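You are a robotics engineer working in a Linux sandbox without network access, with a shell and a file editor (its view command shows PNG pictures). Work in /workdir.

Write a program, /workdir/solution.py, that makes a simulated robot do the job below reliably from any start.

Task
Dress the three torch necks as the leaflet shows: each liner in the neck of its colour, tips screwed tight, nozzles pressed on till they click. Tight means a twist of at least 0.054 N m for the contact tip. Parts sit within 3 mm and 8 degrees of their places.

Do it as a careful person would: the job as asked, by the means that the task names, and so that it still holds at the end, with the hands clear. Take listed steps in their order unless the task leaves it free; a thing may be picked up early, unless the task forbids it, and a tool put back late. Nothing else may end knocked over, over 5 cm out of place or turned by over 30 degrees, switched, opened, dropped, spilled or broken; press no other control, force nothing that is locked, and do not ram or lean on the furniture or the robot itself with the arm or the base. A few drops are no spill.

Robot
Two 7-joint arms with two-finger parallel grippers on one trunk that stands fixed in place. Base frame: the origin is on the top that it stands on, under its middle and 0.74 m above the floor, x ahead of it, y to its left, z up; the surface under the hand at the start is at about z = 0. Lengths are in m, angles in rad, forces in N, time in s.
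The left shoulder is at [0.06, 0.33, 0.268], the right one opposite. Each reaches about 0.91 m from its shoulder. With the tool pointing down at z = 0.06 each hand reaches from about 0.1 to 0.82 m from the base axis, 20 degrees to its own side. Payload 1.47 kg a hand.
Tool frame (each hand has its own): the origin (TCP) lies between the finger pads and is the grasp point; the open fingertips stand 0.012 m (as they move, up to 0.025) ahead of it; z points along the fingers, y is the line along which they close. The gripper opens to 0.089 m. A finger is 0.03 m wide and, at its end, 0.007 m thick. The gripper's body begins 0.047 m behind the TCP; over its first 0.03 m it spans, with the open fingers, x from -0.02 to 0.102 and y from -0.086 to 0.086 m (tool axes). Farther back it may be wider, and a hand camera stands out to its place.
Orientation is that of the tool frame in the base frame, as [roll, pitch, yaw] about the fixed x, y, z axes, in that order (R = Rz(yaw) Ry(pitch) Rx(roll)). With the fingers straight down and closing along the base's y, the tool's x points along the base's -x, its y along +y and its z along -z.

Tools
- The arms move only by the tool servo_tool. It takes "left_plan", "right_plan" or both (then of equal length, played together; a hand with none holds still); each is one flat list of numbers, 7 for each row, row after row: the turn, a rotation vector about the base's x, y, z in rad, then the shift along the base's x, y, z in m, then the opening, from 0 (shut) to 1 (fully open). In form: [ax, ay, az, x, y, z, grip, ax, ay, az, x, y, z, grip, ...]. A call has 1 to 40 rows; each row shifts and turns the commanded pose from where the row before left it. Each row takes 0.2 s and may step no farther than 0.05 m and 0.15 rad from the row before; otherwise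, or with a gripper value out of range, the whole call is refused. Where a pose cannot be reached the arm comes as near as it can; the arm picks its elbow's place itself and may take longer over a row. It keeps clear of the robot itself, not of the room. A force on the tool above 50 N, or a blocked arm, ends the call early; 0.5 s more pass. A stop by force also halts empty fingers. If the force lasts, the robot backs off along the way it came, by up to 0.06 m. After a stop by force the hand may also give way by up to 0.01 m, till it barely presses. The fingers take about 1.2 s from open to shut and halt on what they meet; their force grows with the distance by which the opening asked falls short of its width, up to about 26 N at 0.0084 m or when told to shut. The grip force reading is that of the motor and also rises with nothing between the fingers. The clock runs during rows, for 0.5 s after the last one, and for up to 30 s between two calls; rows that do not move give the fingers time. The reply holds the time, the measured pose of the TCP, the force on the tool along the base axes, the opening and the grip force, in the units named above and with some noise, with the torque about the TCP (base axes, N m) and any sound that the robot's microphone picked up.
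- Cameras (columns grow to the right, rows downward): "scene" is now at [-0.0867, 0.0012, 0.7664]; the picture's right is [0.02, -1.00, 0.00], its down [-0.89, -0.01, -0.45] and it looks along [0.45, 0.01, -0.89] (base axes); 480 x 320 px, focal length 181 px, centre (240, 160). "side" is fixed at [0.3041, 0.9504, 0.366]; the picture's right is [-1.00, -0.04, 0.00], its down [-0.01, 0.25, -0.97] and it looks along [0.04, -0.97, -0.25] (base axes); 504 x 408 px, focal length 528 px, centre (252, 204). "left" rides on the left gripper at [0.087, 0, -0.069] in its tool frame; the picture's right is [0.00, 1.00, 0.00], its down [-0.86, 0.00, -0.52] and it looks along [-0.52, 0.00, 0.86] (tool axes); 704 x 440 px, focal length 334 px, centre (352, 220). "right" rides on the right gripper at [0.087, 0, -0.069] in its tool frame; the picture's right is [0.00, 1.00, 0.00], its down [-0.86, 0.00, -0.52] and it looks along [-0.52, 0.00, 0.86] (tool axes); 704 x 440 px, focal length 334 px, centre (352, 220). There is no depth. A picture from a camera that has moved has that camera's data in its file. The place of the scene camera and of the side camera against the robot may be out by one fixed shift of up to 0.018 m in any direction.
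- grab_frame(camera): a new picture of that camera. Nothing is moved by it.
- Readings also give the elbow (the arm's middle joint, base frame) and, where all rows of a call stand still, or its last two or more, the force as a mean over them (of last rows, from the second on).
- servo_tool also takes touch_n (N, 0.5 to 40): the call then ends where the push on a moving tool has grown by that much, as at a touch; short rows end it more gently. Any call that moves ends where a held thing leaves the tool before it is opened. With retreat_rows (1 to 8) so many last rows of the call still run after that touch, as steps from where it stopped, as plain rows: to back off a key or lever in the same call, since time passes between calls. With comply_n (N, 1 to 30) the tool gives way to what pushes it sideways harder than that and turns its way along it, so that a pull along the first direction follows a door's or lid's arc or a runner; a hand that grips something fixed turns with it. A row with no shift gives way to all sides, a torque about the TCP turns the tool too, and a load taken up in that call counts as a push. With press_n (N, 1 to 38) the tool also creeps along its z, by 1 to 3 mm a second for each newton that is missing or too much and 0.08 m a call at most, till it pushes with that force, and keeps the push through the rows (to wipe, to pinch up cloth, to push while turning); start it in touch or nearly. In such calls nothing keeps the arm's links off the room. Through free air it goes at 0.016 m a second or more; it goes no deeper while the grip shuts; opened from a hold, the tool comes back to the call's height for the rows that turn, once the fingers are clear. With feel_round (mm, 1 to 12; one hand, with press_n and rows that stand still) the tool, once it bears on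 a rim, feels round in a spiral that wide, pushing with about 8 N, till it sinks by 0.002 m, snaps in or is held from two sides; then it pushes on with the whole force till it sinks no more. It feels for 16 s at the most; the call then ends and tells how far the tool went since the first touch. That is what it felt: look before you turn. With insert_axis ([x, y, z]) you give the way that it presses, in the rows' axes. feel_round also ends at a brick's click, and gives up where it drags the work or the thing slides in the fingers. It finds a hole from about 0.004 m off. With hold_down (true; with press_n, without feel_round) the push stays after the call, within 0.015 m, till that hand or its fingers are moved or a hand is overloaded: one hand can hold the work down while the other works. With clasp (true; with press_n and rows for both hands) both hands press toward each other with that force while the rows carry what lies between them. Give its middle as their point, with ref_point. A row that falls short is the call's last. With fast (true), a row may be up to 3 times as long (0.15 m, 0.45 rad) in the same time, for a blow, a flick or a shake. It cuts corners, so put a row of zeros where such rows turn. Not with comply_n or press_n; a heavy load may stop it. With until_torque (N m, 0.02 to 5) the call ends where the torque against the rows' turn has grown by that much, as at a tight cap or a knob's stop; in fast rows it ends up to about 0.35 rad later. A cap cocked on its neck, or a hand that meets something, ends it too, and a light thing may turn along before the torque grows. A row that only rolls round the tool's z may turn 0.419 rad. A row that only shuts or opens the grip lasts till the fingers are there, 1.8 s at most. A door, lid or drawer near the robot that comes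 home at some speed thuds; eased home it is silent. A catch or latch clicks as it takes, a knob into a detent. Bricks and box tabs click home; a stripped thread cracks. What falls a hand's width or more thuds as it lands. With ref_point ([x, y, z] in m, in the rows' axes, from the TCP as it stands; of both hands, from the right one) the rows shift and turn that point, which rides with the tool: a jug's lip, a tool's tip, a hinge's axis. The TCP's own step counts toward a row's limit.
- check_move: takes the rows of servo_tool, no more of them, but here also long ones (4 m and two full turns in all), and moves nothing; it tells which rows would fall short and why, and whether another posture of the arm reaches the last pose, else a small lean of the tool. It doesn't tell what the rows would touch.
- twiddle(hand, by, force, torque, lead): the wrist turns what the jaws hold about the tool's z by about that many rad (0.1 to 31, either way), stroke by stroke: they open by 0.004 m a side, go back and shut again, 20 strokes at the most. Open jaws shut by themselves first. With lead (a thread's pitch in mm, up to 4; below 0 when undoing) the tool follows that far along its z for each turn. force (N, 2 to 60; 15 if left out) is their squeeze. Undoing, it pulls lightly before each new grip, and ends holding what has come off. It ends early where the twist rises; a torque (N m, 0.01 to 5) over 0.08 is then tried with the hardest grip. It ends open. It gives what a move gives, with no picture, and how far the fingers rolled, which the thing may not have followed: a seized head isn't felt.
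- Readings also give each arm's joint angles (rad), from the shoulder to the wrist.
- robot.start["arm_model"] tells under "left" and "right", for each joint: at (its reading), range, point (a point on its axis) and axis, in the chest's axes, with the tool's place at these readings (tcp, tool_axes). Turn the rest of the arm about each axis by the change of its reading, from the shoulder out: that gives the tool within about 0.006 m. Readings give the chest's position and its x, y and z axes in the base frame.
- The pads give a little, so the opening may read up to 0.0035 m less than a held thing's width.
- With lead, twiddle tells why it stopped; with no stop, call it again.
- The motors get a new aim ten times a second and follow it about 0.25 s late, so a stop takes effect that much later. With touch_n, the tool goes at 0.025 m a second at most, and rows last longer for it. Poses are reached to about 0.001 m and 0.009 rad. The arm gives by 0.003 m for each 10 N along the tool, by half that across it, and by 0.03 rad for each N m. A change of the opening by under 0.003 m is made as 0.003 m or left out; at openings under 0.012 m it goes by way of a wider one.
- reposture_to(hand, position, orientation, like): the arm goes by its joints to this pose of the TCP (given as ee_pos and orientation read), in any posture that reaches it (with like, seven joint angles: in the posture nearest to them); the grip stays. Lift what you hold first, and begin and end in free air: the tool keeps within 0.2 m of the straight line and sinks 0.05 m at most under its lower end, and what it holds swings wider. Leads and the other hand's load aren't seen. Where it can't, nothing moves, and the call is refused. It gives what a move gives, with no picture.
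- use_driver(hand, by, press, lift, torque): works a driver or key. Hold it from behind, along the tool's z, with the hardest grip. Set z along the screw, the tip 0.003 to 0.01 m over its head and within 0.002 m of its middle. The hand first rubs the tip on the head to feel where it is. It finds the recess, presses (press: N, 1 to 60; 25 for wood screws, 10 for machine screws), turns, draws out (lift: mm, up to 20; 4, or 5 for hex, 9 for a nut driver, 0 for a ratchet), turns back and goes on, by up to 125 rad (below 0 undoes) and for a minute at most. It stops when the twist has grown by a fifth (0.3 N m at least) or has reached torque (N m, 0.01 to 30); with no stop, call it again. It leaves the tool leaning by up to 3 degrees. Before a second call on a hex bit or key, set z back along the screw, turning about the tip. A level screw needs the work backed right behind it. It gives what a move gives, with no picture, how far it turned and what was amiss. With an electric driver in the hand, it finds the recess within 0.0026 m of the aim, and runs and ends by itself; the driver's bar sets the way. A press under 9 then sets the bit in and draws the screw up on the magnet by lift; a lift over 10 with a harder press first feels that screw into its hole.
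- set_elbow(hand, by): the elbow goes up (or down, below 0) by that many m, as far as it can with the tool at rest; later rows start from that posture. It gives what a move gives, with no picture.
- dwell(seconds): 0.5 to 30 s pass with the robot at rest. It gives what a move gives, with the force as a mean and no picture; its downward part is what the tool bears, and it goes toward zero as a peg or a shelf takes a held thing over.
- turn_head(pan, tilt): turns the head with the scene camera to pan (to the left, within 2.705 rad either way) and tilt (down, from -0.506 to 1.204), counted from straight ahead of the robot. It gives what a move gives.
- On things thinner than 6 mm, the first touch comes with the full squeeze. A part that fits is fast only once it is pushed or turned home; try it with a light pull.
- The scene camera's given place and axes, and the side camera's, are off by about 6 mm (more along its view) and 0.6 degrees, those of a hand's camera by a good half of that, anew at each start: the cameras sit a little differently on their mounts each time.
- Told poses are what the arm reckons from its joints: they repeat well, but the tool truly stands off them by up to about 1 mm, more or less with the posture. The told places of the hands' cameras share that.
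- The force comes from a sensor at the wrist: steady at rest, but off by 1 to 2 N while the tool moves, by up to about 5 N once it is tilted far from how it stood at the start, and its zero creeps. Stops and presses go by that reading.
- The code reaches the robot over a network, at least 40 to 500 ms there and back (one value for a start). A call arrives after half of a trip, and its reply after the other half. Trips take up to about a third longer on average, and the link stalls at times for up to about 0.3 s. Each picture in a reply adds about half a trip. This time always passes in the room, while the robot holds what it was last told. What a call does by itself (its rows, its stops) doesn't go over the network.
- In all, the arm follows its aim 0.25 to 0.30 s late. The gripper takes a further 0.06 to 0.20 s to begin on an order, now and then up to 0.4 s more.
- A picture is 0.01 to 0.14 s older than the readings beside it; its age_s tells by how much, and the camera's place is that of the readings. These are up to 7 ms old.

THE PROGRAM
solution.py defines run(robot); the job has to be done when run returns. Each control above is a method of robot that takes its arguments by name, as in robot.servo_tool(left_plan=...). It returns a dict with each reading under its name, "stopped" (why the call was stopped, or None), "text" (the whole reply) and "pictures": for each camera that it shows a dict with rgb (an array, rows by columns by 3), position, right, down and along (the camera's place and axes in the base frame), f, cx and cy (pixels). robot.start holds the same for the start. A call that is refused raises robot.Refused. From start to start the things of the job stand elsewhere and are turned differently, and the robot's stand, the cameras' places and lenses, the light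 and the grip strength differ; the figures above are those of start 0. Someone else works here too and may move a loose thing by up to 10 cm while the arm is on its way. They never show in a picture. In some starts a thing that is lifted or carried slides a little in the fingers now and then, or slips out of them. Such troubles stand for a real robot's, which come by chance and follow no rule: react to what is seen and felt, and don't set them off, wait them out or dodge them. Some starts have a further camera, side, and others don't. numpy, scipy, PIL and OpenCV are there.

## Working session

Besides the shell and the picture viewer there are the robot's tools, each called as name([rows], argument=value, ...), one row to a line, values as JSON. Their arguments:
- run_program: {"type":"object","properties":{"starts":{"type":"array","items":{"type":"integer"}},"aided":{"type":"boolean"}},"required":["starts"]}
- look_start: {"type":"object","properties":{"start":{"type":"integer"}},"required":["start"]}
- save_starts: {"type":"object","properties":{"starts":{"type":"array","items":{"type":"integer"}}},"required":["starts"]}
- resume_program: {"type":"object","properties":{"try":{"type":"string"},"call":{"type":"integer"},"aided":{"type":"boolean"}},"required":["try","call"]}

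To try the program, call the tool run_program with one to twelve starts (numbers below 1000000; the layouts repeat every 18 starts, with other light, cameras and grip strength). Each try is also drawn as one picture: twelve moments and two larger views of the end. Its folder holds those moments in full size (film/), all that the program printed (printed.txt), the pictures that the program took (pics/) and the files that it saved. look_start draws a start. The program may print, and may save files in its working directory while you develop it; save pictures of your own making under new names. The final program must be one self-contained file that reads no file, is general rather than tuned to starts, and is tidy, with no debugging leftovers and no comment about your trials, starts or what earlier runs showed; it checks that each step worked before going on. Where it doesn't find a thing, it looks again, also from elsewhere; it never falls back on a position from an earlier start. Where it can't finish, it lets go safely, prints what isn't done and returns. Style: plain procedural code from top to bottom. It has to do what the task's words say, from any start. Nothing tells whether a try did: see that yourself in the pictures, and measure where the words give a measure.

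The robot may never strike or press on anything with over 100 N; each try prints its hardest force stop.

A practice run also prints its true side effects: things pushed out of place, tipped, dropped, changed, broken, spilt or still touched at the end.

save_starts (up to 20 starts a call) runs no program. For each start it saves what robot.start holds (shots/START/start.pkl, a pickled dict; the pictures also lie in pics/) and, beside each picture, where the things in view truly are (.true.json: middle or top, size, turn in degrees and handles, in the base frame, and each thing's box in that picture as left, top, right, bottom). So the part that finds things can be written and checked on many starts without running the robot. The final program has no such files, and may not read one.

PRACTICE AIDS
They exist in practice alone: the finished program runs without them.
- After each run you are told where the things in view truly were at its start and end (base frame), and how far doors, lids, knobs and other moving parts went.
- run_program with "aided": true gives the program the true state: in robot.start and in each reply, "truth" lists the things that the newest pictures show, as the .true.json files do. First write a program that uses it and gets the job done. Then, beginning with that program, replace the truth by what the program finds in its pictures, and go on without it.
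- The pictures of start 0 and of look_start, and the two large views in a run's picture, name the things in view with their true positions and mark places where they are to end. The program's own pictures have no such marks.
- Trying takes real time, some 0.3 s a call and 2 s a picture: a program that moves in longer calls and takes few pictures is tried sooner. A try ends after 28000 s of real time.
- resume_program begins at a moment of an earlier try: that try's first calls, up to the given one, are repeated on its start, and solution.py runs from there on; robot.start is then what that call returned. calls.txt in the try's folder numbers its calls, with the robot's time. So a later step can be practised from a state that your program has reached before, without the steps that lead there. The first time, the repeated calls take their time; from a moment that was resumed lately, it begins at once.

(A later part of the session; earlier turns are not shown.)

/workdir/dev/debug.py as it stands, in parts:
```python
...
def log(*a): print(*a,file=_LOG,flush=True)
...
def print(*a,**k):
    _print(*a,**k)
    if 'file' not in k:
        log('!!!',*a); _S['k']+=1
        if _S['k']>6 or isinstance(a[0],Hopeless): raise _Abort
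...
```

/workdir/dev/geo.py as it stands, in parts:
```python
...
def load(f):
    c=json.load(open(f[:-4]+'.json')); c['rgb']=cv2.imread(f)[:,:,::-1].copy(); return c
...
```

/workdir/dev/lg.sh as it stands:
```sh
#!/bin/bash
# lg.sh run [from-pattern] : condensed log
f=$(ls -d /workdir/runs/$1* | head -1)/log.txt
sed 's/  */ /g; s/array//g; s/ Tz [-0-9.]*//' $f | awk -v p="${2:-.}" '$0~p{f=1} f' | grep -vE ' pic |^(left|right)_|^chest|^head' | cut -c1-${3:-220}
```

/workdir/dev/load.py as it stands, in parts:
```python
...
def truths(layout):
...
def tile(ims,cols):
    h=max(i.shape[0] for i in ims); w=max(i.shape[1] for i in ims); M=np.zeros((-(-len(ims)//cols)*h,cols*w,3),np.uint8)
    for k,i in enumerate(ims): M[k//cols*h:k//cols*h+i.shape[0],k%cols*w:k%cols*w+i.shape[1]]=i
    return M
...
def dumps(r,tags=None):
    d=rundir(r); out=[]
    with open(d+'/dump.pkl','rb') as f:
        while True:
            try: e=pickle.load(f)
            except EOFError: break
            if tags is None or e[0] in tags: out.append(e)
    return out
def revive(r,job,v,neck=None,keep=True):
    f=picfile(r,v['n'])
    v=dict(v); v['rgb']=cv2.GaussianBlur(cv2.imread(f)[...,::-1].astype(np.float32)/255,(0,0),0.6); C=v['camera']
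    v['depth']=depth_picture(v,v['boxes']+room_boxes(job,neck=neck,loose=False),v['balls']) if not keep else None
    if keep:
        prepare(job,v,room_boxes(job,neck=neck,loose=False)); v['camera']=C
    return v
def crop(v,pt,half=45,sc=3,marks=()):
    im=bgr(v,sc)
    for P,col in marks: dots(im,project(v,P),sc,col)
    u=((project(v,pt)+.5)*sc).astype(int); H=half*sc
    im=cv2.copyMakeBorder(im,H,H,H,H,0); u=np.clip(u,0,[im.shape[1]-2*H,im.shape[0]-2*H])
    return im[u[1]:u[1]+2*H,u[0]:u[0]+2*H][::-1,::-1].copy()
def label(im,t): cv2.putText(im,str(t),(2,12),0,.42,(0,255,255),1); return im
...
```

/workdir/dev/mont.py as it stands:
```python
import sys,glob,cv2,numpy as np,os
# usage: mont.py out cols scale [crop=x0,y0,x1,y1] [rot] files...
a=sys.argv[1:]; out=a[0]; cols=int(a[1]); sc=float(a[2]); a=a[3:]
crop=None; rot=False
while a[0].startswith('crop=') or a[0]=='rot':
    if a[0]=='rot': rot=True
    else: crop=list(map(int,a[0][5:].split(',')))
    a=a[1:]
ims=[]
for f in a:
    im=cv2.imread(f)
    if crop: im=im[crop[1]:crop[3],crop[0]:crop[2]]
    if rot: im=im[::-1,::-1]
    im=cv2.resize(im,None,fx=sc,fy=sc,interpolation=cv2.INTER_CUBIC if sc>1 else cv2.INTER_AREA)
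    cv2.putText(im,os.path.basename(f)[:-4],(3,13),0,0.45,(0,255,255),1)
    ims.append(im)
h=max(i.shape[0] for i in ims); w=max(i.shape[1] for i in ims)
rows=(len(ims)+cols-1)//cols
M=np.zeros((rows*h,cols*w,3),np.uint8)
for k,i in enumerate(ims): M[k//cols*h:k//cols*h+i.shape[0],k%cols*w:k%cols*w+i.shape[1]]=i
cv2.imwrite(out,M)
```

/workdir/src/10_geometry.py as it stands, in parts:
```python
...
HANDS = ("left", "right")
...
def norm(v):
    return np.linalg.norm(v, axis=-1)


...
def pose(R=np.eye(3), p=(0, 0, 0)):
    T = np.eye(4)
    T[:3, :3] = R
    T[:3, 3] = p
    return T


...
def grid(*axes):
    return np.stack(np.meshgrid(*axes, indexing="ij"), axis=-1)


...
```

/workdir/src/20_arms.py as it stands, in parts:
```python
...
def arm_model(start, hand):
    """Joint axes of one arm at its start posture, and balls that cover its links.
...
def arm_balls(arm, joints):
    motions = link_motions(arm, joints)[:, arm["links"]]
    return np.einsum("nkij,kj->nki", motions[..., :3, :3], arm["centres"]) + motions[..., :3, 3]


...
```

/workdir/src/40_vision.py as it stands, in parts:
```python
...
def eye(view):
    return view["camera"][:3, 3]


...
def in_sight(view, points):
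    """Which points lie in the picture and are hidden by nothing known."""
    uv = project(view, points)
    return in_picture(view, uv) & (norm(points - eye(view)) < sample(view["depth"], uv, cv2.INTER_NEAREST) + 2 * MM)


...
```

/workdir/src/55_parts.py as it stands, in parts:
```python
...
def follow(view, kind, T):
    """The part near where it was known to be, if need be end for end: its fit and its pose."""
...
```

```bash
cd /workdir; ls shots/2/pics shots/0/pics; python3 dev/mont.py v/a.png 3 1 shots/0/pics/000_scene.png shots/2/pics/000_scene.png shots/6/pics/000_scene.png shots/0/pics/000_side.png shots/2/pics/000_side.png shots/6/pics/000_side.png; cat src/50_room.py
```

```text
shots/0/pics:
000_left.json
000_left.png
000_left.true.json
000_right.json
000_right.png
000_right.true.json
000_scene.json
000_scene.png
000_scene.true.json
000_side.json
000_side.png
000_side.true.json

shots/2/pics:
000_left.json
000_left.png
000_left.true.json
000_right.json
000_right.png
000_right.true.json
000_scene.json
000_scene.png
000_scene.true.json
000_side.json
000_side.png
000_side.true.json


# ---------------------------------------------------------------- the fixture, the block and the leaflet

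NECK_COLOURS = ("blue", "red", "yellow")
COLLAR_TOP, STUD_TOP, NECK_PITCH, BLOCK_TOP, BLOCK_FLOOR = 0.092, 0.127, 0.085, 0.022, 0.004
LEAFLET_HALF, LEAFLET_SLANT, LEAFLET_LEAN = 0.21, 0.306, 0.524
PLAN_STEP = 0.003


def table_plan(height):
    return grid(np.arange(-0.05, 0.75, PLAN_STEP), np.arange(-0.6, 0.6, PLAN_STEP), [height])[:, :, 0]


def solid_edges(kind, others=()):
    """The edge function of a round solid, for fit_edges; other solids, as (kind, pose), may hide it."""
    def edges(view, T):
        points, tangents, seen, _ = contour(kind, apply(inverse(T), eye(view))[None], 1.5 * MM)
        keep = seen[0] & in_sight(view, apply(T, points[0]))
        for name, U in [(kind, T), *others]:
            keep &= ~inside_solid(name, apply(inverse(U) @ T, points), apply(inverse(U), eye(view))[None])[0]
        return points[0, keep], tangents[0, keep]
    return edges


def collar_spots(views, colour):
    """The places where a collar of this colour may stand, each with its likelihood."""
    plan = table_plan(COLLAR_TOP - 0.007)
    top, low = (colour_at(views, colour, plan + k * Z) for k in (0.003, -0.003))
    fit = cv2.blur(top * low, (7, 7))
    fit -= cv2.blur(fit, (21, 21))
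    peak = (fit == cv2.dilate(fit, np.ones((15, 15)))) & (fit > 0.05)
    return list(zip(plan[peak] * [1, 1, 0], fit[peak]))


def find_necks(views):
    """The foot of each neck's axis on the table, by the colour of its collar; None unless they make a row."""
    rows = []
    for (a, fit_a), (b, fit_b), (c, fit_c) in product(*(collar_spots(views, colour) for colour in NECK_COLOURS)):
        gaps = np.sort(norm(np.array([a - b, b - c, c - a])))
        if np.abs(gaps - np.array([1, 1, 2]) * NECK_PITCH).max() < 9 * MM:
            rows.append((fit_a + fit_b + fit_c, (a, b, c)))
    if not rows:
        return None
    necks = {}
    for colour, foot in zip(NECK_COLOURS, max(rows, key=lambda row: row[0])[1]):
        items = [(view, solid_edges(kind), lambda x: pose(p=foot + x)) for view in views for kind in ("collar", "stem")]
        necks[colour] = foot + fit_edges(items, [4 * MM, 4 * MM, 1 * MM], (4, 3, 2, 1.5))[0] * [1, 1, 0]
    return necks


def fixture_boxes(views, necks):
    """The plate, the bar and the pipes, on that side of the row of necks where the bar is seen."""
    feet = np.array(list(necks.values()))
    row = np.linalg.svd(feet - feet.mean(0))[2][0]
    top = grid([0.036, 0.041], np.linspace(-0.11, 0.11, 12), [0.032]).reshape(-1, 3)
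    T = max((pose(frame(Z, side * np.cross(row, Z)), feet.mean(0)) for side in (1, -1)),
            key=lambda T: colour_at(views, "paper", apply(T, top)).mean())
    pipes = [box(pose(T[:3, :3], foot), [-0.009, -0.013, 0], [0.038, 0.013, 0.07]) for foot in feet]
    return [box(T, [-0.028, -0.138, 0], [0.063, 0.138, 0.009]), box(T, [-0.008, -0.121, 0], [0.047, 0.121, 0.033])] + pipes


def find_rectangle(views, colour, face, half, margin, starts):
    """Where a flat face of one colour stands: the pose of its foot on the table, or None.

    `face` is the pose of its middle over that foot; the search begins at the rows of x, y and heading in `starts`.
    """
    steps = np.linspace(-0.94, 0.94, 12)
    rim = np.vstack([grid(steps, [-1, 1], [0]).reshape(-1, 3), grid([-1, 1], steps, [0]).reshape(-1, 3)])
    outward = np.trunc(rim)
    rim = rim * [*half, 0]

    def score(rows):
        along = heading(rows[:, 2])[:, None]
        core, inner, outer = (rows[:, None] * [1, 1, 0] + p[:, :1] * along + p[:, 1:2] * np.cross(Z, along) + p[:, 2:] * Z
                              for p in (apply(face, q) for q in (0.6 * rim, rim - margin * outward, rim + margin * outward)))
        return (0.5 * colour_at(views, colour, core) + colour_at(views, colour, inner) - colour_at(views, "table", inner)
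                - colour_at(views, colour, outer) + 0.5 * colour_at(views, "table", outer)).mean(1)

    def edges(view, T):
        seen = in_sight(view, apply(T, rim))
        return rim[seen], np.cross(Z, outward)[seen]

    def foot(row):
        return pose(turn(row[2] * Z), row * [1, 1, 0])

    row, fit = climb(score, starts, [3 * margin, 3 * margin, 0.15], 7, 200)
    items = [(view, edges, lambda x: foot(row + x) @ face) for view in views]
    return foot(row + fit_edges(items, [margin, margin, 0.03], (8, 5, 3, 2))[0]) if fit > 0.5 else None


def find_block(views):
    """The wooden block that holds the liners, as a box."""
    plan = table_plan(BLOCK_TOP)[::4, ::4]
    spots = np.vstack([plan[colour_at(views, "wood", plan) > 0.55], np.zeros(3)])
    starts = [(x, y, bearing) for x, y, _ in spots for bearing in np.arange(0, np.pi, 0.26)]
    T = find_rectangle(views, "wood", pose(p=BLOCK_TOP * Z), (0.075, 0.016), 0.004, starts)
    return None if T is None else box(T, [-0.076, -0.017, 0], [0.076, 0.017, BLOCK_TOP])


def find_leaflet(views):
    """The standing leaflet, as a slab behind its face."""
    lean = pose(turn((LEAFLET_LEAN - np.pi / 2) * Y))
    starts = grid(np.arange(0.2, 0.75, 0.03), np.arange(-0.45, 0.5, 0.06), np.linspace(-0.8, 0.8, 7)).reshape(-1, 3)
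    T = find_rectangle(views, "paper", lean @ pose(p=LEAFLET_SLANT / 2 * X), (LEAFLET_SLANT / 2, LEAFLET_HALF), 0.008, starts)
    side = LEAFLET_HALF + 0.006
    return None if T is None else box(T @ lean, [-0.004, -side, -0.17], [LEAFLET_SLANT + 0.008, side, 0.004])
```

View /workdir/v/a.png

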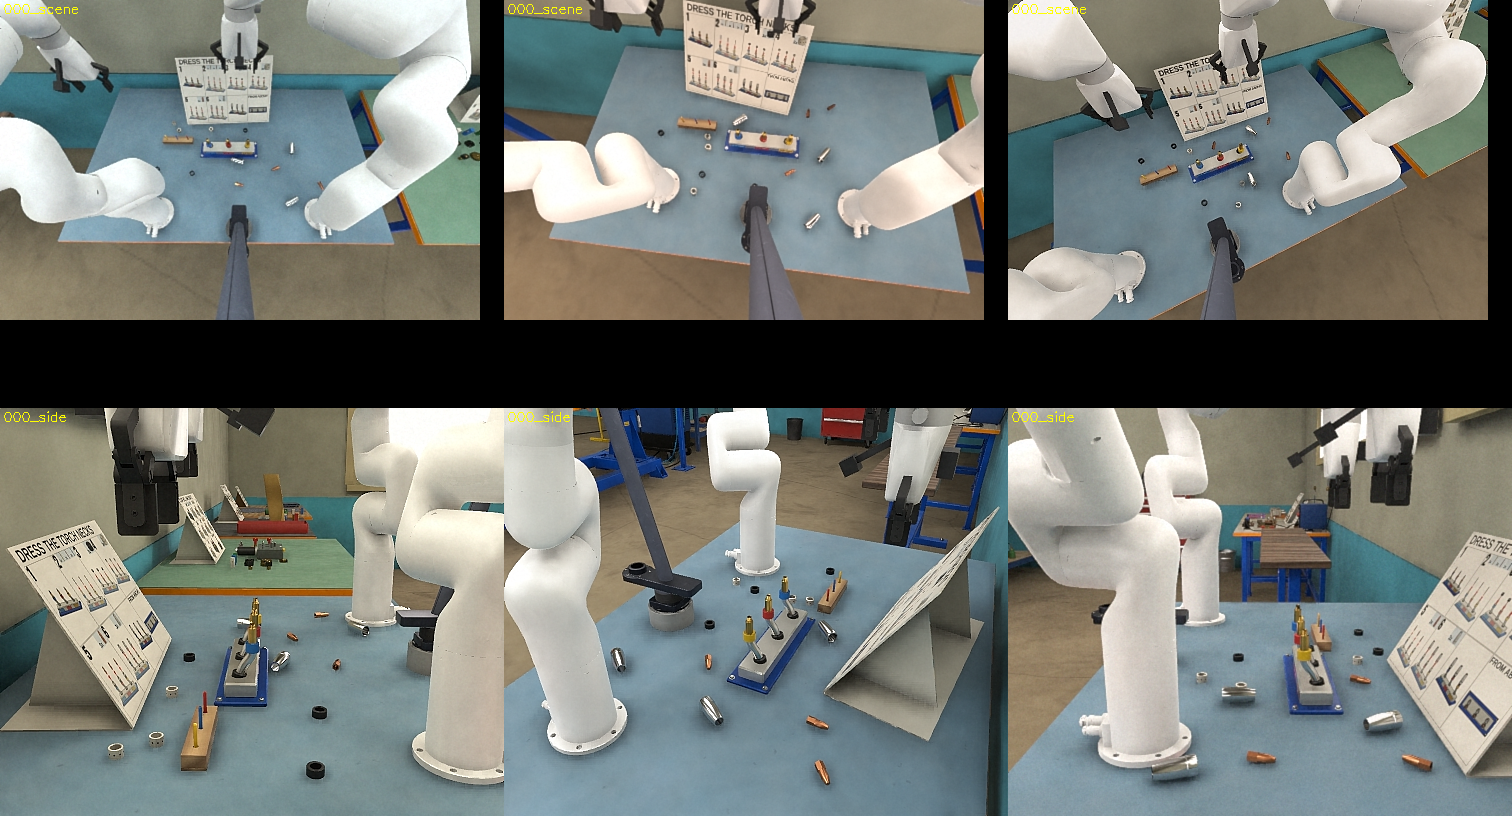

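```bash
cd /workdir; export OMP_NUM_THREADS=1; cat > dev/w1.py <<'E'
exec(open('/workdir/dev/load.py').read())
ims=[]
for L in range(18):
    st=pickle.load(open(f'shots/{L}/start.pkl','rb')); p=st['pictures']['scene']
    N=[T for k,T in truths(L) if k=='blue liner'][0][:3,3]*[1,1,0]+[-.065,-.25,0]
    G=grid(np.arange(1.0,-.4,-.005),np.arange(.9,-.9,-.005),[0.])[:,:,0]
    q=(G-p['position'])@np.array([p['right'],p['down'],p['along']]).T
    uv=(q[...,:2]/q[...,2:]*p['f']+[p['cx'],p['cy']]-.5).astype(np.float32)
    im=cv2.remap(np.ascontiguousarray(p['rgb'][...,::-1]),uv,None,cv2.INTER_LINEAR)
    for x,c in((N[0]+.39,(0,0,255)),):
        r=int(round((1-x)/.005)); im[r,::4]=c
    for y in(N[1]+.7,N[1]-.7): im[::4,int(round((.9-y)/.005))]=(0,255,255)
    ims.append(label(im,f'{L} {N[0]:.2f} {N[1]:.2f}'))
cv2.imwrite('v/a.png',tile(ims,5))
E
python3 dev/w1.py
```

```text
(no output)
```

View /workdir/v/a.png

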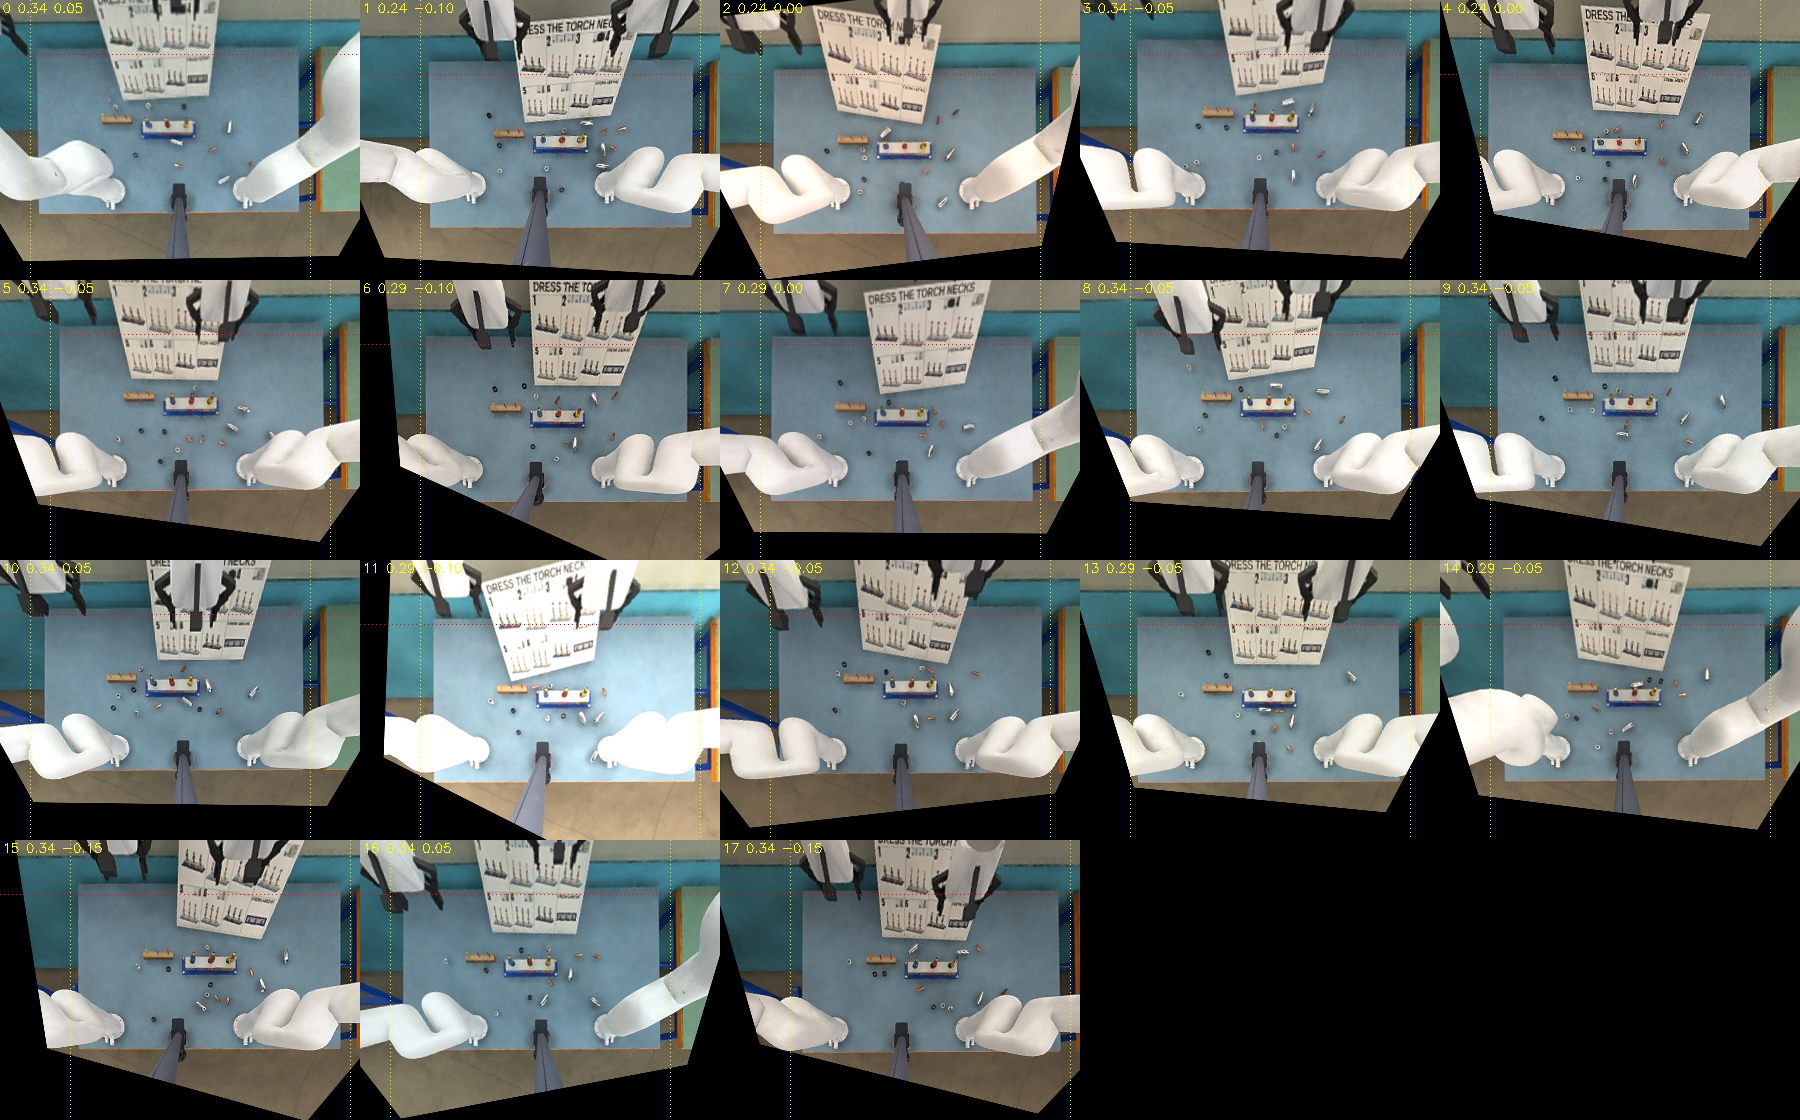

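```bash
cd /workdir; export OMP_NUM_THREADS=1; cat > dev/t.py <<'E'
exec(open('/workdir/dev/load.py').read())
st=pickle.load(open('shots/2/start.pkl','rb')); arm=arm_model(st,'right')
for q in ([-0.13,0.27,-0.03,1.37,0.21,1.92,0.34],[-0.11,0.31,-0.03,1.31,0.22,1.93,0.36],[-0.12,0.33,-0.04,1.26,0.18,1.98,0.36],[0.44,0.59,0.02,1.03,0.29,2.13,0.48]):
    B=arm_balls(arm,np.array(q))[0]; k=(B[:,0]+arm['radii']).argmax(); print(B[k].round(3),arm['radii'][k],arm['links'][k],(B[k,0]+arm['radii'][k]).round(3))
for L in range(18):
    st=pickle.load(open(f'shots/{L}/start.pkl','rb')); N=[T for k,T in truths(L) if k=='blue liner'][0][:3,3]*[1,1,0]+[-.065,-.25,0]
    m=[]
    for h in HANDS:
        arm=arm_model(st,h); B=arm_balls(arm,arm['at'])[0]; m+=[round((B[:,0]+arm['radii']).max(),2),np.round(st[h+'_ee_pos'],2)]
    print(L,N[:2].round(2),*m)
E
python3 dev/t.py;  dev/lg.sh 016_start7 '===== nozzle red' 200 | head -70
```

```text
[ 0.601 -0.409  0.562] 0.046 6 0.647
[ 0.612 -0.399  0.565] 0.046 6 0.658
[ 0.613 -0.409  0.571] 0.046 6 0.659
[ 0.61  -0.051  0.504] 0.046 6 0.656
0 [0.34 0.05] 0.46 [0.42 0.49 0.32] 0.51 [0.46 0.   0.36]
1 [ 0.24 -0.1 ] 0.42 [0.38 0.1  0.31] 0.36 [ 0.32 -0.23  0.38]
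2 [0.24 0.  ] 0.38 [0.34 0.32 0.39] 0.51 [0.46 0.   0.31]
3 [ 0.34 -0.05] 0.45 [0.41 0.31 0.38] 0.42 [ 0.37 -0.12  0.34]
4 [0.24 0.  ] 0.38 [0.33 0.21 0.39] 0.42 [ 0.38 -0.1   0.36]
5 [ 0.34 -0.05] 0.43 [0.38 0.26 0.37] 0.42 [ 0.38 -0.11  0.32]
6 [ 0.29 -0.1 ] 0.42 [0.38 0.1  0.32] 0.45 [ 0.4  -0.23  0.34]
7 [0.29 0.  ] 0.44 [0.39 0.24 0.33] 0.5 [ 0.46 -0.08  0.4 ]
8 [ 0.34 -0.05] 0.41 [0.36 0.15 0.32] 0.42 [ 0.37 -0.13  0.39]
9 [ 0.34 -0.05] 0.45 [0.4  0.23 0.31] 0.42 [ 0.38 -0.11  0.38]
10 [0.34 0.05] 0.39 [0.35 0.31 0.38] 0.37 [ 0.32 -0.02  0.38]
11 [ 0.29 -0.1 ] 0.45 [0.4  0.22 0.32] 0.41 [ 0.36 -0.15  0.33]
12 [ 0.34 -0.05] 0.42 [0.37 0.28 0.33] 0.42 [ 0.37 -0.13  0.4 ]
13 [ 0.29 -0.05] 0.41 [0.36 0.15 0.36] 0.4 [ 0.35 -0.17  0.36]
14 [ 0.29 -0.05] 0.41 [0.37 0.38 0.4 ] 0.51 [ 0.46 -0.03  0.39]
15 [ 0.34 -0.15] 0.42 [0.37 0.12 0.38] 0.4 [ 0.36 -0.16  0.38]
16 [0.34 0.05] 0.37 [0.33 0.33 0.36] 0.51 [ 0.46 -0.04  0.34]
17 [ 0.34 -0.15] 0.47 [0.43 0.18 0.3 ] 0.4 [ 0.35 -0.17  0.33]
===== nozzle red after call 619 cpu 169 wall 1449
pick nozzle
 plan nozzle [ 140. -395.] ('shift', 'right', 11.6, 'tilt 36')
 620 repos l 1357.0 [414.9 325.1 258.5] F [0.2, 0.5, -0.9] w 0.0396 e [-0.1 -0.8 0.1] [0. 4. 1.] 
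 621 repos l 1359.7 [319.4 592.8 299.6] F [0.1, 0.7, -0.6] w 0.0396 e [ 0.1 -0.7 0.2] [ 1. -2. -1.] 
 622 repos l 1362.3 [ 50.5 709.7 339.7] F [0.2, 0.9, -0.5] w 0.0396 e [ 1.4 -0.3 -0.3] [ 0. -2. 0.] 
 623 servo r 1364.0 [386.1 28.9 237.5] F [0.4, 0.4, 0.0] w 0.0396 e [0.2 0.1 0.4] [ 3. -0. -3.] 
 624 repos r 1365.8 [ 430.3 -247.1 184.9] F [0.7, 0.4, -0.4] w 0.0396 e [-0.3 -0.9 0.7] [4. 0. 0.] 
 625 repos r 1367.6 [ 301.3 -426.3 130.4] F [0.3, 0.5, -0.1] w 0.0396 e [-0.3 -0.1 0.6] [-1. -4. -4.] 
 626 repos r 1369.4 [ 138. -437. 75.1] F [0.0, 0.4, -0.2] w 0.0396 e [0.1 0.1 0.4] [ 2. 3. -1.] 
 part nozzle [ 140. -394.8 12.8] yaw -93 rise 0.00 seen 0.63 fit 0.94 | truth d=[ 1. -0.2 0.2] tilt 90 yaw -93.0 z [0.0, 0.026]
 plan nozzle [ 140. -395.] ('shift', 'right', 11.4, 'tilt 36')
 628 servo r 1379.2 [ 138. -430.8 67.1] F [0.0, 0.0, -0.4] w 0.0396 e [-0.4 0.2 0.5] [ 2. 4. -4.] 
 check right hand would fall short: row 3 (row 3: the arm would meet the robot's body; short by 0.015 m and 0.0 rad; another posture of the arm reaches the last pose)
!!! the right arm can't reach the nozzle; trying again
make_safe
 630 servo r 1381.9 [ 137.4 -454.3 99.6] F [0.2, 0.5, -0.2] w 0.0396 {'touch_n': 15} e [0.4 0. 0.2] [-2. -2. 7.] 
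pick nozzle
 plan nozzle [ 140. -395.] ('shift', 'right', 12.1, 'tilt 38')
 631 repos r 1392.2 [ 152.1 -441.2 79.2] F [0.6, 1.1, -0.3] w 0.0396 e [0.1 0.4 0.3] [-1. 4. 4.] 
 part nozzle [ 140.1 -395.2 12.8] yaw -93 rise 0.00 seen 0.65 fit 0.97 | truth d=[0.9 0.2 0.2] tilt 90 yaw -93.0 z [0.0, 0.026]
 plan nozzle [ 140. -395.] ('shift', 'right', 12.1, 'tilt 38')
 633 servo r 1402.8 [ 149.8 -436. 72. ] F [0.3, -0.1, 0.0] w 0.0396 e [-0.3 0.3 1.1] [ 0. -0. 4.] 
 check right hand would fall short: row 3 (row 3: the arm would meet the robot's body; short by 0.004 m and 0.0 rad; no clear posture reaches the last pose from here; it does with the tool turned by [
!!! the right arm can't reach the nozzle; trying again
make_safe
 635 servo r 1405.5 [ 155.8 -460.1 103.3] F [0.5, 0.3, -0.2] w 0.0396 {'touch_n': 15} e [ 0.6 -0.2 -0.3] [-2. 0. -1.] 
pick nozzle
 plan nozzle [ 140. -395.] ('shift', 'right', 12.3, 'tilt 38')
 636 repos r 1419.0 [ 151.5 -442.5 79.5] F [0.4, 0.4, -0.5] w 0.0396 e [ 0.1 -0.3 0.6] [5. 5. 3.] 
 part nozzle [ 139.7 -395.6 12.8] yaw -94 rise 0.00 seen 0.74 fit 0.98 | truth d=[1.3 0.6 0.2] tilt 90 yaw -93.0 z [0.0, 0.026]
 plan nozzle [ 140. -396.] ('shift', 'right', 12.1, 'tilt 38')
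 638 servo r 1429.4 [ 149. -436.7 71.8] F [0.3, 0.1, -0.4] w 0.0396 e [-0.4 0. 0.9] [ 4. 5. -2.] 
 check right hand would fall short: row 3 (row 3: the arm would meet the robot's body; short by 0.004 m and 0.0 rad; no clear posture reaches the last pose from here; it does with the tool turned by [
!!! the right arm can't reach the nozzle; trying again
make_safe
 640 servo r 1432.1 [ 155.5 -461.1 103.4] F [0.4, 0.7, -0.6] w 0.0396 {'touch_n': 15} e [ 1.2 -0.4 0.1] [-3. -1. -1.] 
pick nozzle
 plan nozzle [ 140. -396.] ('shift', 'right', 12.1, 'tilt 36')
 641 repos r 1442.8 [ 136.5 -439.4 78. ] F [0.2, 0.4, -0.5] w 0.0396 e [-0.3 0.5 0.3] [-2. -1. 0.] 
 part nozzle [ 140.2 -395.2 12.8] yaw -94 rise 0.00 seen 0.74 fit 0.99 | truth d=[0.8 0.2 0.2] tilt 90 yaw -93.0 z [0.0, 0.026]
 plan nozzle [ 140. -395.] ('shift', 'right', 11.7, 'tilt 36')
 643 servo r 1454.0 [ 137.8 -430.9 67.2] F [0.4, 0.5, -0.4] w 0.0396 e [-0.1 0.6 0.6] [-2. -0. -3.] 
 645 servo r 1456.9 [ 139.8 -405.2 31. ] F [0.4, 0.3, 0.0] w 0.0396 {'touch_n': 5} e [ 0.2 -0.1 0.8] [-2. 1. -0.] 
 646 servo r 1458.5 [ 139.8 -405.4 31. ] F [0.4, 0.2, 0.1] w 0.0257 e [ 0.2 -0.3 0.8] [-2. 0. -1.] 
 647 servo r 1460.1 [ 137.6 -437.9 75.6] F [0.4, 0.6, -1.2] w 0.0257 e [ 0.1 -0.5 0.9] [-3. -0. -3.] 
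put_down right
!!! the right arm finds no place to work from; trying again
make_safe
 648 servo r 1462.8 [ 137.5 -437.6 115.1] F [0.3, 0.6, -1.1] w 0.0257 {'touch_n': 15} e [-0.1 0.3 -0.5] [2. 0. 1.] 
put_down right
!!! the right arm finds no place to work from; trying again
make_safe
 649 servo r 1465.4 [ 136.1 -460.8 147.2] F [0.6, 0.6, -1.0] w 0.0257 {'touch_n': 15} e [ 0.1 0.2 -0.3] [-2. -0. -0.] 
put_down right
!!! the right arm finds no place to work from; trying again
make_safe
 650 servo r 1468.0 [ 136.6 -460.8 186.6] F [0.8, 0.3, -1.0] w 0.0257 {'touch_n': 15} e [ 0.5 0. -0.6] [1. 1. 1.] 
put_down right
!!! the right arm finds no place to work from; trying again
cpu 241 wall 1598
```

```bash
cd /workdir; dev/lg.sh 016_start8 '===== nozzle yellow' 170 | grep -vE ' repos | servo ' | head -50; dev/lg.sh 016_start6 '=====' 200 | grep -B14 -A14 'missed the' | grep -v repos
```

```text
===== nozzle yellow after call 736 cpu 165 wall 1642
pick nozzle
 plan nozzle [ 173. -289.] ('shift', 'right', 8.8, 'tilt 36')
 part nozzle [ 172.3 -287.6 12.8] yaw -31 rise 0.00 seen 0.58 fit 1.00 | truth d=[-0.3 0.6 0.2] tilt 90 yaw -32.0 z [0.0, 0.026]
 plan nozzle [ 172. -288.] ('shift', 'right', 8.7, 'tilt 36')
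put_down right
 750 reposture_to REFUSED it found no way there; nothing moved
 part ring [ 361.8 -324.2 6. ] yaw 0 rise 1.00 seen 0.57 fit 0.34 | truth d=[-21.8 189.2 92. ] tilt 0 yaw -120.0 z [0.092, 0.104]
pick nozzle
 part diffuser [ 369. -362.2 7. ] yaw 0 rise 1.00 seen 0.54 fit 0.31 | truth d=[-29. 227.2 104. ] tilt 0 yaw 132.0 z [0.104, 0.118]
 part diffuser [ 328.3 -339.7 10. ] yaw -121 rise 0.00 seen 0.68 fit 0.44 | truth d=[ 11.7 204.7 101. ] tilt 0 yaw 132.0 z [0.104, 0.118]
 part diffuser [ 352.1 -299.4 7. ] yaw 0 rise 1.00 seen 0.55 fit 0.32 | truth d=[-12.1 164.4 104. ] tilt 0 yaw 132.0 z [0.104, 0.118]
 part diffuser [ 326. -304.3 10. ] yaw -81 rise 0.00 seen 0.63 fit 0.39 | truth d=[ 14. 169.3 101. ] tilt 0 yaw 132.0 z [0.104, 0.118]
 part diffuser [ 373.7 -267.8 10. ] yaw 48 rise 0.00 seen 0.51 fit 0.28 | truth d=[-33.7 132.8 101. ] tilt 0 yaw 132.0 z [0.104, 0.118]
 part diffuser [ 337.4 -274. 7. ] yaw 0 rise 1.00 seen 0.46 fit 0.24 | truth d=[ 2.6 139. 104. ] tilt 0 yaw 132.0 z [0.104, 0.118]
 part diffuser [ 343.9 -349.5 10. ] yaw -168 rise 0.00 seen 0.51 fit 0.28 | truth d=[ -3.9 214.5 101. ] tilt 0 yaw 132.0 z [0.104, 0.118]
 part diffuser [ 318. -342.4 10. ] yaw -28 rise 0.00 seen 0.59 fit 0.36 | truth d=[ 22. 207.4 101. ] tilt 0 yaw 132.0 z [0.104, 0.118]
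 part diffuser [ 320.5 -300.9 10. ] yaw -69 rise 0.00 seen 0.53 fit 0.30 | truth d=[ 19.5 165.9 101. ] tilt 0 yaw 132.0 z [0.104, 0.118]
 part diffuser [ 361.7 -333.2 10. ] yaw 103 rise 0.00 seen 0.21 fit 0.01 | truth d=[-21.7 198.2 101. ] tilt 0 yaw 132.0 z [0.104, 0.118]
 part diffuser [ 386.5 -275.1 7. ] yaw 0 rise 1.00 seen 0.38 fit 0.16 | truth d=[-46.5 140.1 104. ] tilt 0 yaw 132.0 z [0.104, 0.118]
 part diffuser [ 384.5 -389. 7. ] yaw 0 rise 1.00 seen 0.42 fit 0.20 | truth d=[-44.5 254. 104. ] tilt 0 yaw 132.0 z [0.104, 0.118]
 part diffuser [ 359.1 -327.7 10. ] yaw -28 rise 0.00 seen 0.20 fit 0.00 | truth d=[-19.1 192.7 101. ] tilt 0 yaw 132.0 z [0.104, 0.118]
 part diffuser [ 323.9 -273.4 7. ] yaw 0 rise 1.00 seen 0.41 fit 0.19 | truth d=[ 16.1 138.4 104. ] tilt 0 yaw 132.0 z [0.104, 0.118]
 part diffuser [ -21.9 -325.3 10. ] yaw 28 rise 0.00 seen 0.54 fit 0.31 | truth d=[361.9 190.3 101. ] tilt 0 yaw 132.0 z [0.104, 0.118]
 part yellow liner [ -55.4 -361.8 2.5] yaw 90 rise 0.00 seen 0.27 fit 0.06 
 part diffuser [ -19.5 -295.9 10. ] yaw -169 rise 0.00 seen 0.57 fit 0.34 | truth d=[359.5 160.9 101. ] tilt 0 yaw 132.0 z [0.104, 0.118]
 part yellow liner [ -49.9 -596. 2.5] yaw 91 rise 0.00 seen 0.21 fit 0.01 
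 part diffuser [-19.8 326.1 10. ] yaw 174 rise 0.00 seen 0.58 fit 0.35 | truth d=[ 359.8 -291.1 101. ] tilt 1 yaw -172.0 z [0.104, 0.118]
 part diffuser [ 32.2 599.6 10. ] yaw -163 rise 0.00 seen 0.26 fit 0.06 | truth d=[ 307.8 -564.6 101. ] tilt 1 yaw -172.0 z [0.104, 0.118]
 part diffuser [-20.2 294.4 10. ] yaw -13 rise 0.00 seen 0.53 fit 0.30 | truth d=[ 360.2 -259.4 101. ] tilt 1 yaw -172.0 z [0.104, 0.118]
 part blue liner [146. 608.8 29. ] yaw 0 rise 1.00 seen 0.25 fit 0.04 
!!! no nozzle is to be found
cpu 244 wall 1946
 plan tip [ 420. -381.] ('pass', 'right', 2.6, 'tilt 0')
 320 servo r 457.1 [ 394.1 -210.8 219.2] F [0.0, 0.1, 0.0] w 0.0272 e [ 0. 0.1 -0.5] [1. 0. 1.] 
 part tip [401.1 -99.7 6.6] yaw -30 rise 0.00 seen 0.70 fit 0.95 | truth d=[-0.1 -1.3 -0.6] tilt 91 yaw -30.0 z [0.0, 0.013]
 plan tip [ 401. -100.] ('pass', 'right', 3.4, 'tilt 0')
 324 servo r 461.5 [382.2 -88.9 71.9] F [-0.4, 0.4, 0.3] w 0.0272 e [-0.2 0. 0.1] [ 1. 4. -0.] 
 326 servo r 464.0 [382.2 -88.7 26.4] F [-0.4, 0.1, 0.1] w 0.0272 {'touch_n': 5} e [-0.2 0.2 -0.4] [ 2. 3. -0.] 
 327 servo r 465.3 [382.3 -89. 26.4] F [-0.5, 0.1, 0.4] w 0.0 e [-0.1 -0.1 -0.4] [ 2. 3. -0.] 
 328 servo r 466.5 [382.3 -89. 26.3] F [-0.4, 0.4, 0.3] w 0.0269 e [-0.1 -0.1 -0.5] [ 2. 3. -0.] 
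!!! the fingers missed the tip; trying again
make_safe
 329 servo r 468.7 [382.6 -88.9 67.3] F [-0.3, 0.3, 0.3] w 0.0269 {'touch_n': 15} e [0.2 0.2 1. ] [0. 0. 0.] 
pick tip
 plan tip [ 219. -374.] ('shift', 'right', 7.8, 'tilt 24')
 plan tip [ 420. -381.] ('pass', 'right', 2.6, 'tilt 0')
 part tip [ 421.4 -380.6 6.6] yaw 141 rise 0.00 seen 0.78 fit 0.85 | truth d=[ 0.6 -1.4 -0.6] tilt 91 yaw 142.0 z [0.0, 0.013]
 part diffuser [ 414.9 -265.3 10. ] yaw 22 rise 0.00 seen 0.27 fit 0.06 | truth d=[-124.9 80.3 101. ] tilt 0 yaw 67.0 z [0.104, 0.118]
 plan tip [ 421. -381.] ('pass', 'right', 2.8, 'tilt 0')
 334 servo r 483.0 [ 438. -394. 71.5] F [-0.3, 0.2, 0.6] w 0.0269 e [-0.3 0.2 -0.3] [-4. 1. 0.] 
 336 servo r 485.4 [ 438.1 -394.1 26.9] F [-0.1, 0.3, 0.3] w 0.0269 {'touch_n': 5} e [-0.2 0.1 0.1] [-4. 1. 0.] 
 337 servo r 486.8 [ 438. -394.1 26.8] F [0.0, 0.3, 0.5] w 0.0144 e [-0.3 0.1 0. ] [-4. 1. 0.] 
```

```bash
cd /workdir; export OMP_NUM_THREADS=1; grep -A40 'missed the tip' runs/016_start6/log.txt | grep -c .; grep -n 'part tip' runs/016_start6/log.txt | cut -c1-170 | tail -8; cat > dev/t.py <<'E'
exec(open('/workdir/dev/load.py').read())
ims=[]; r='016_start8'; P=np.array([.36,-.331,.027])
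for tag,n,(job,v),tr in dumps(r,['update']):
    if n<745: continue
    v=revive(r,job,v)
    if in_sight(v,P) and norm(eye(v)-P)<.4:
        T=pose(p=P*[1,1,0]); f=follow(v,'nozzle',T)[0]
        half=int(.05*v['f']/norm(eye(v)-P)); ims.append(label(cv2.resize(crop(v,P,half,3),(300,300),interpolation=cv2.INTER_AREA),f'{n} {f:.2f} d{norm(eye(v)-P):.2f}'))
cv2.imwrite('v/a.png',tile(ims[:10],5))
E
python3 dev/t.py
```

```text
41
441:   part tip [401.1 -99.7   6.6] yaw -30 rise 0.00 seen 0.70 fit 0.95 | truth d=[-0.1 -1.3 -0.6] tilt 91 yaw -30.0 z [0.0, 0.013]
457:   part tip [ 421.4 -380.6    6.6] yaw 141 rise 0.00 seen 0.78 fit 0.85 | truth d=[ 0.6 -1.4 -0.6] tilt 91 yaw 142.0 z [0.0, 0.013]
533:   part tip [ 221.3 -373.2    6.6] yaw -16 rise 0.00 seen 0.69 fit 0.94 | truth d=[ 0.7 -0.8 -0.6] tilt 91 yaw -16.0 z [0.0, 0.013]
550:   part tip [180.  -60.2   6.6] yaw 88 rise 0.00 seen 0.69 fit 0.45 | truth d=[ 0.   0.2 -0.6] tilt 91 yaw 89.0 z [0.0, 0.013]
565:   part tip [179.1 -60.    6.6] yaw 89 rise 0.00 seen 0.78 fit 0.74 | truth d=[ 0.9  0.  -0.6] tilt 91 yaw 89.0 z [0.0, 0.013]
641:   part tip [ 393.8 -162.1    6.6] yaw -29 rise 0.00 seen 0.76 fit 0.76 | truth d=[ 0.2  0.1 -0.6] tilt 91 yaw -29.0 z [0.0, 0.013]
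656:   part tip [180.4 -59.4   6.6] yaw -91 rise 0.00 seen 0.74 fit 0.49 | truth d=[-0.4 -0.6 -0.6] tilt 91 yaw -92.0 z [0.0, 0.013]
662:   part tip [179.6 -59.9   6.6] yaw -92 rise 0.00 seen 0.78 fit 0.76 | truth d=[ 0.4 -0.1 -0.6] tilt 91 yaw -92.0 z [0.0, 0.013]
```

View /workdir/v/a.png

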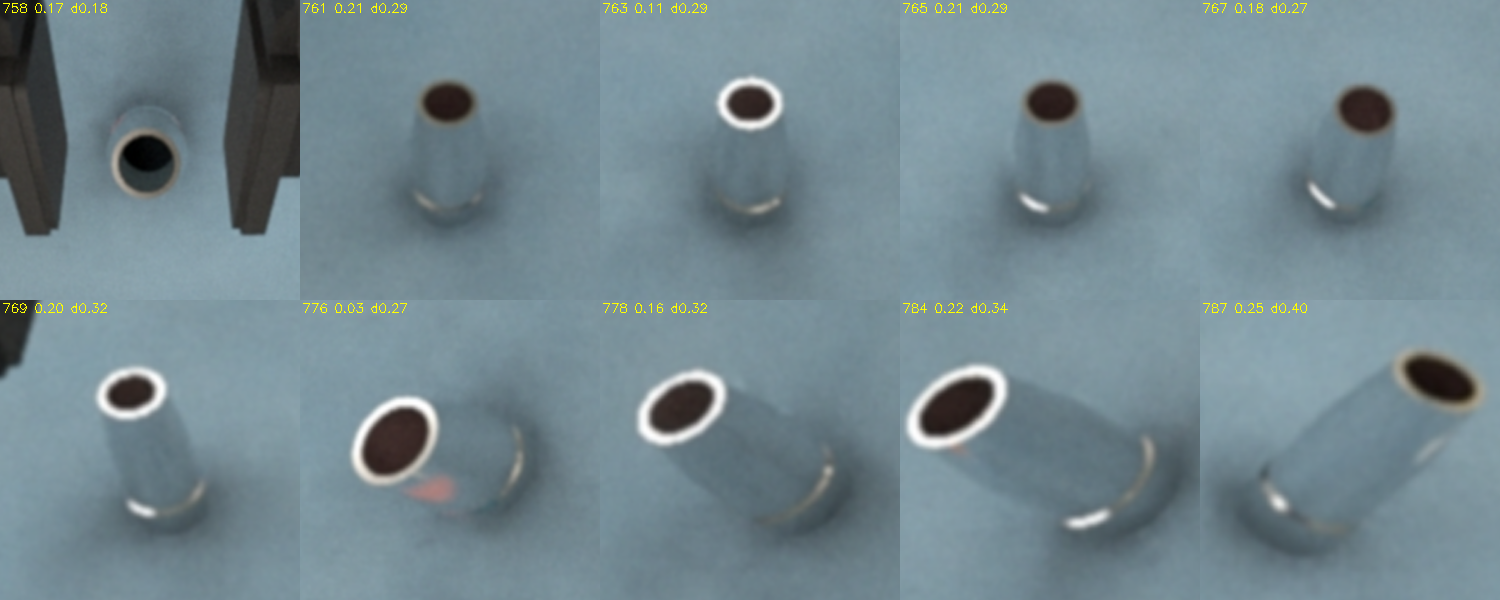

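```bash
cd /workdir; export OMP_NUM_THREADS=1; cat > dev/slips.py <<'E'
import sys,glob,re,pickle,numpy as np
for d in sorted(glob.glob('/workdir/runs/*')):
    if d.split('/')[-1]<(sys.argv[1] if len(sys.argv)>1 else '0'): continue
    try: L=open(d+'/log.txt').read().split('\n')
    except: continue
    for i,l in enumerate(L):
        if 'left the fingers' in l:
            k=l.split('the ')[1].replace(' left ','')
            prev=[x for x in L[:i] if re.match(r'\s+\d+ (servo|repos|twid)',x)]
            phase=[x for x in L[:i] if re.match(r'(pick|pass_over|bring_to|set_on|put_down|finish)',x)][-1].split()[0]
            g=lambda x:re.sub(r'\s+',' ',x).split(' F ')[0]
            nxt=[re.sub(r'\s+',' ',x) for x in L[i:i+120] if x.strip().startswith('part '+k) and float(x.split('seen ')[1][:4])>.5]
            print(d.split('/')[-1],k,phase,g(prev[-2]),'->',g(prev[-1]),'|',nxt[0].split(k)[1][:105] if nxt else None)
E
python3 dev/slips.py
```

```text
008_start3 blue liner pick  36 servo l 79.6 [404.1 199.9 62.9] ->  37 servo l 81.2 [404. 200.4 86.8] |  [404.3 200.4 29. ] yaw 0 rise 1.00 seen 0.86 fit 0.77 | truth d=[ 0.7 -1.4 -0. ] tilt 0 yaw -99.0 z [0.0
008_start3 blue liner bring_to_neck  54 servo l 116.9 [404.4 200.5 141.6] ->  55 repos l 122.1 [363.6 71.3 215.3] |  [365.3 127.5 2.5] yaw -3 rise 0.00 seen 0.88 fit 0.82 | truth d=[ 0.7 -0.5 -0.5] tilt 90 yaw -93.0 z [-0
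008_start3 blue liner pick  66 servo l 148.4 [346.5 128.5 26.4] ->  67 servo l 149.8 [346.4 129.1 64.1] |  [368.3 122.1 2.5] yaw -3 rise 0.00 seen 0.89 fit 0.81 | truth d=[ 1.7 -1.1 -0.5] tilt 90 yaw -93.0 z [-0
009_start20 ring bring_to_neck  246 repos r 393.6 [ 360.8 -300.2 240.2] ->  247 repos r 394.2 [ 361. -300.1 240.2] |  [ 357.6 -300.2 6. ] yaw 0 rise 1.00 seen 0.89 fit 0.82 | truth d=[ 0.4 0.2 -0. ] tilt 0 yaw -77.0 z [0.0
009_start3 blue liner pick  36 servo l 78.2 [404.6 199.9 62.8] ->  37 servo l 80.0 [405. 200.1 87. ] |  [403.8 199.6 29. ] yaw 0 rise 1.00 seen 0.88 fit 0.77 | truth d=[1.2 0.4 0. ] tilt 0 yaw -100.0 z [0.004
009_start3 red liner pick  94 servo l 184.6 [402.6 150.4 62.9] ->  95 servo l 186.3 [403.2 150.3 86.9] |  [401. 150.4 29. ] yaw 0 rise 1.00 seen 0.54 fit 0.35 | truth d=[ 2. -2.4 0. ] tilt 8 yaw -76.0 z [0.004,
009_start3 tip pick  613 servo l 1318.7 [ 259.7 -155.2 28.2] ->  614 servo l 1320.3 [ 251.8 -155.8 82.3] |  [ 212.3 -291.6 6.8] yaw -44 rise 0.00 seen 0.76 fit 1.00 | truth d=[ 1.7 -1.4 -0.8] tilt 91 yaw -45.0 z 
014_start4 tip pass_over  445 repos l 935.4 [378.3 163. 82.4] ->  446 repos l 937.0 [377.6 152.9 82.2] |  [270.6 179.9 6.6] yaw 175 rise 0.00 seen 0.52 fit 0.29 | truth d=[-0.6 1.1 -0.6] tilt 91 yaw 179.0 z [0.
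016_start8 tip pass_over  332 servo l 595.5 [ 327.5 -253.2 81.2] ->  333 repos l 599.7 [ 328.3 -252.6 241.4] |  [266.5 -22.4 6.6] yaw 177 rise 0.00 seen 0.68 fit 0.99 | truth d=[-1.5 0.4 -0.6] tilt 91 yaw 178.0 z [0.
016_start8 tip pick  411 servo r 825.6 [ 280.9 -400.7 28.4] ->  412 servo r 827.2 [ 287.3 -404.1 81.8] |  [ 277.4 -397.8 6.6] yaw -18 rise 0.00 seen 0.64 fit 0.40 | truth d=[-1.4 -2.2 -0.6] tilt 91 yaw -108.0 z
016_start8 tip pick  519 servo r 1103.3 [ 334.8 -248.1 27. ] ->  520 servo r 1105.2 [ 335.1 -248.6 82. ] |  [ 319.2 -226. 6.6] yaw -72 rise 0.00 seen 0.69 fit 0.71 | truth d=[-0.2 0. -0.6] tilt 91 yaw 18.0 z [-0.
016_start9 ring bring_to_neck  136 repos l 216.7 [457.8 73.9 189.9] ->  137 repos l 218.2 [342.8 35.7 190.3] |  [495. 312.6 6. ] yaw 0 rise 1.00 seen 0.89 fit 1.00 | truth d=[1. 1.4 0. ] tilt 0 yaw -64.0 z [0.0, 0.01
```

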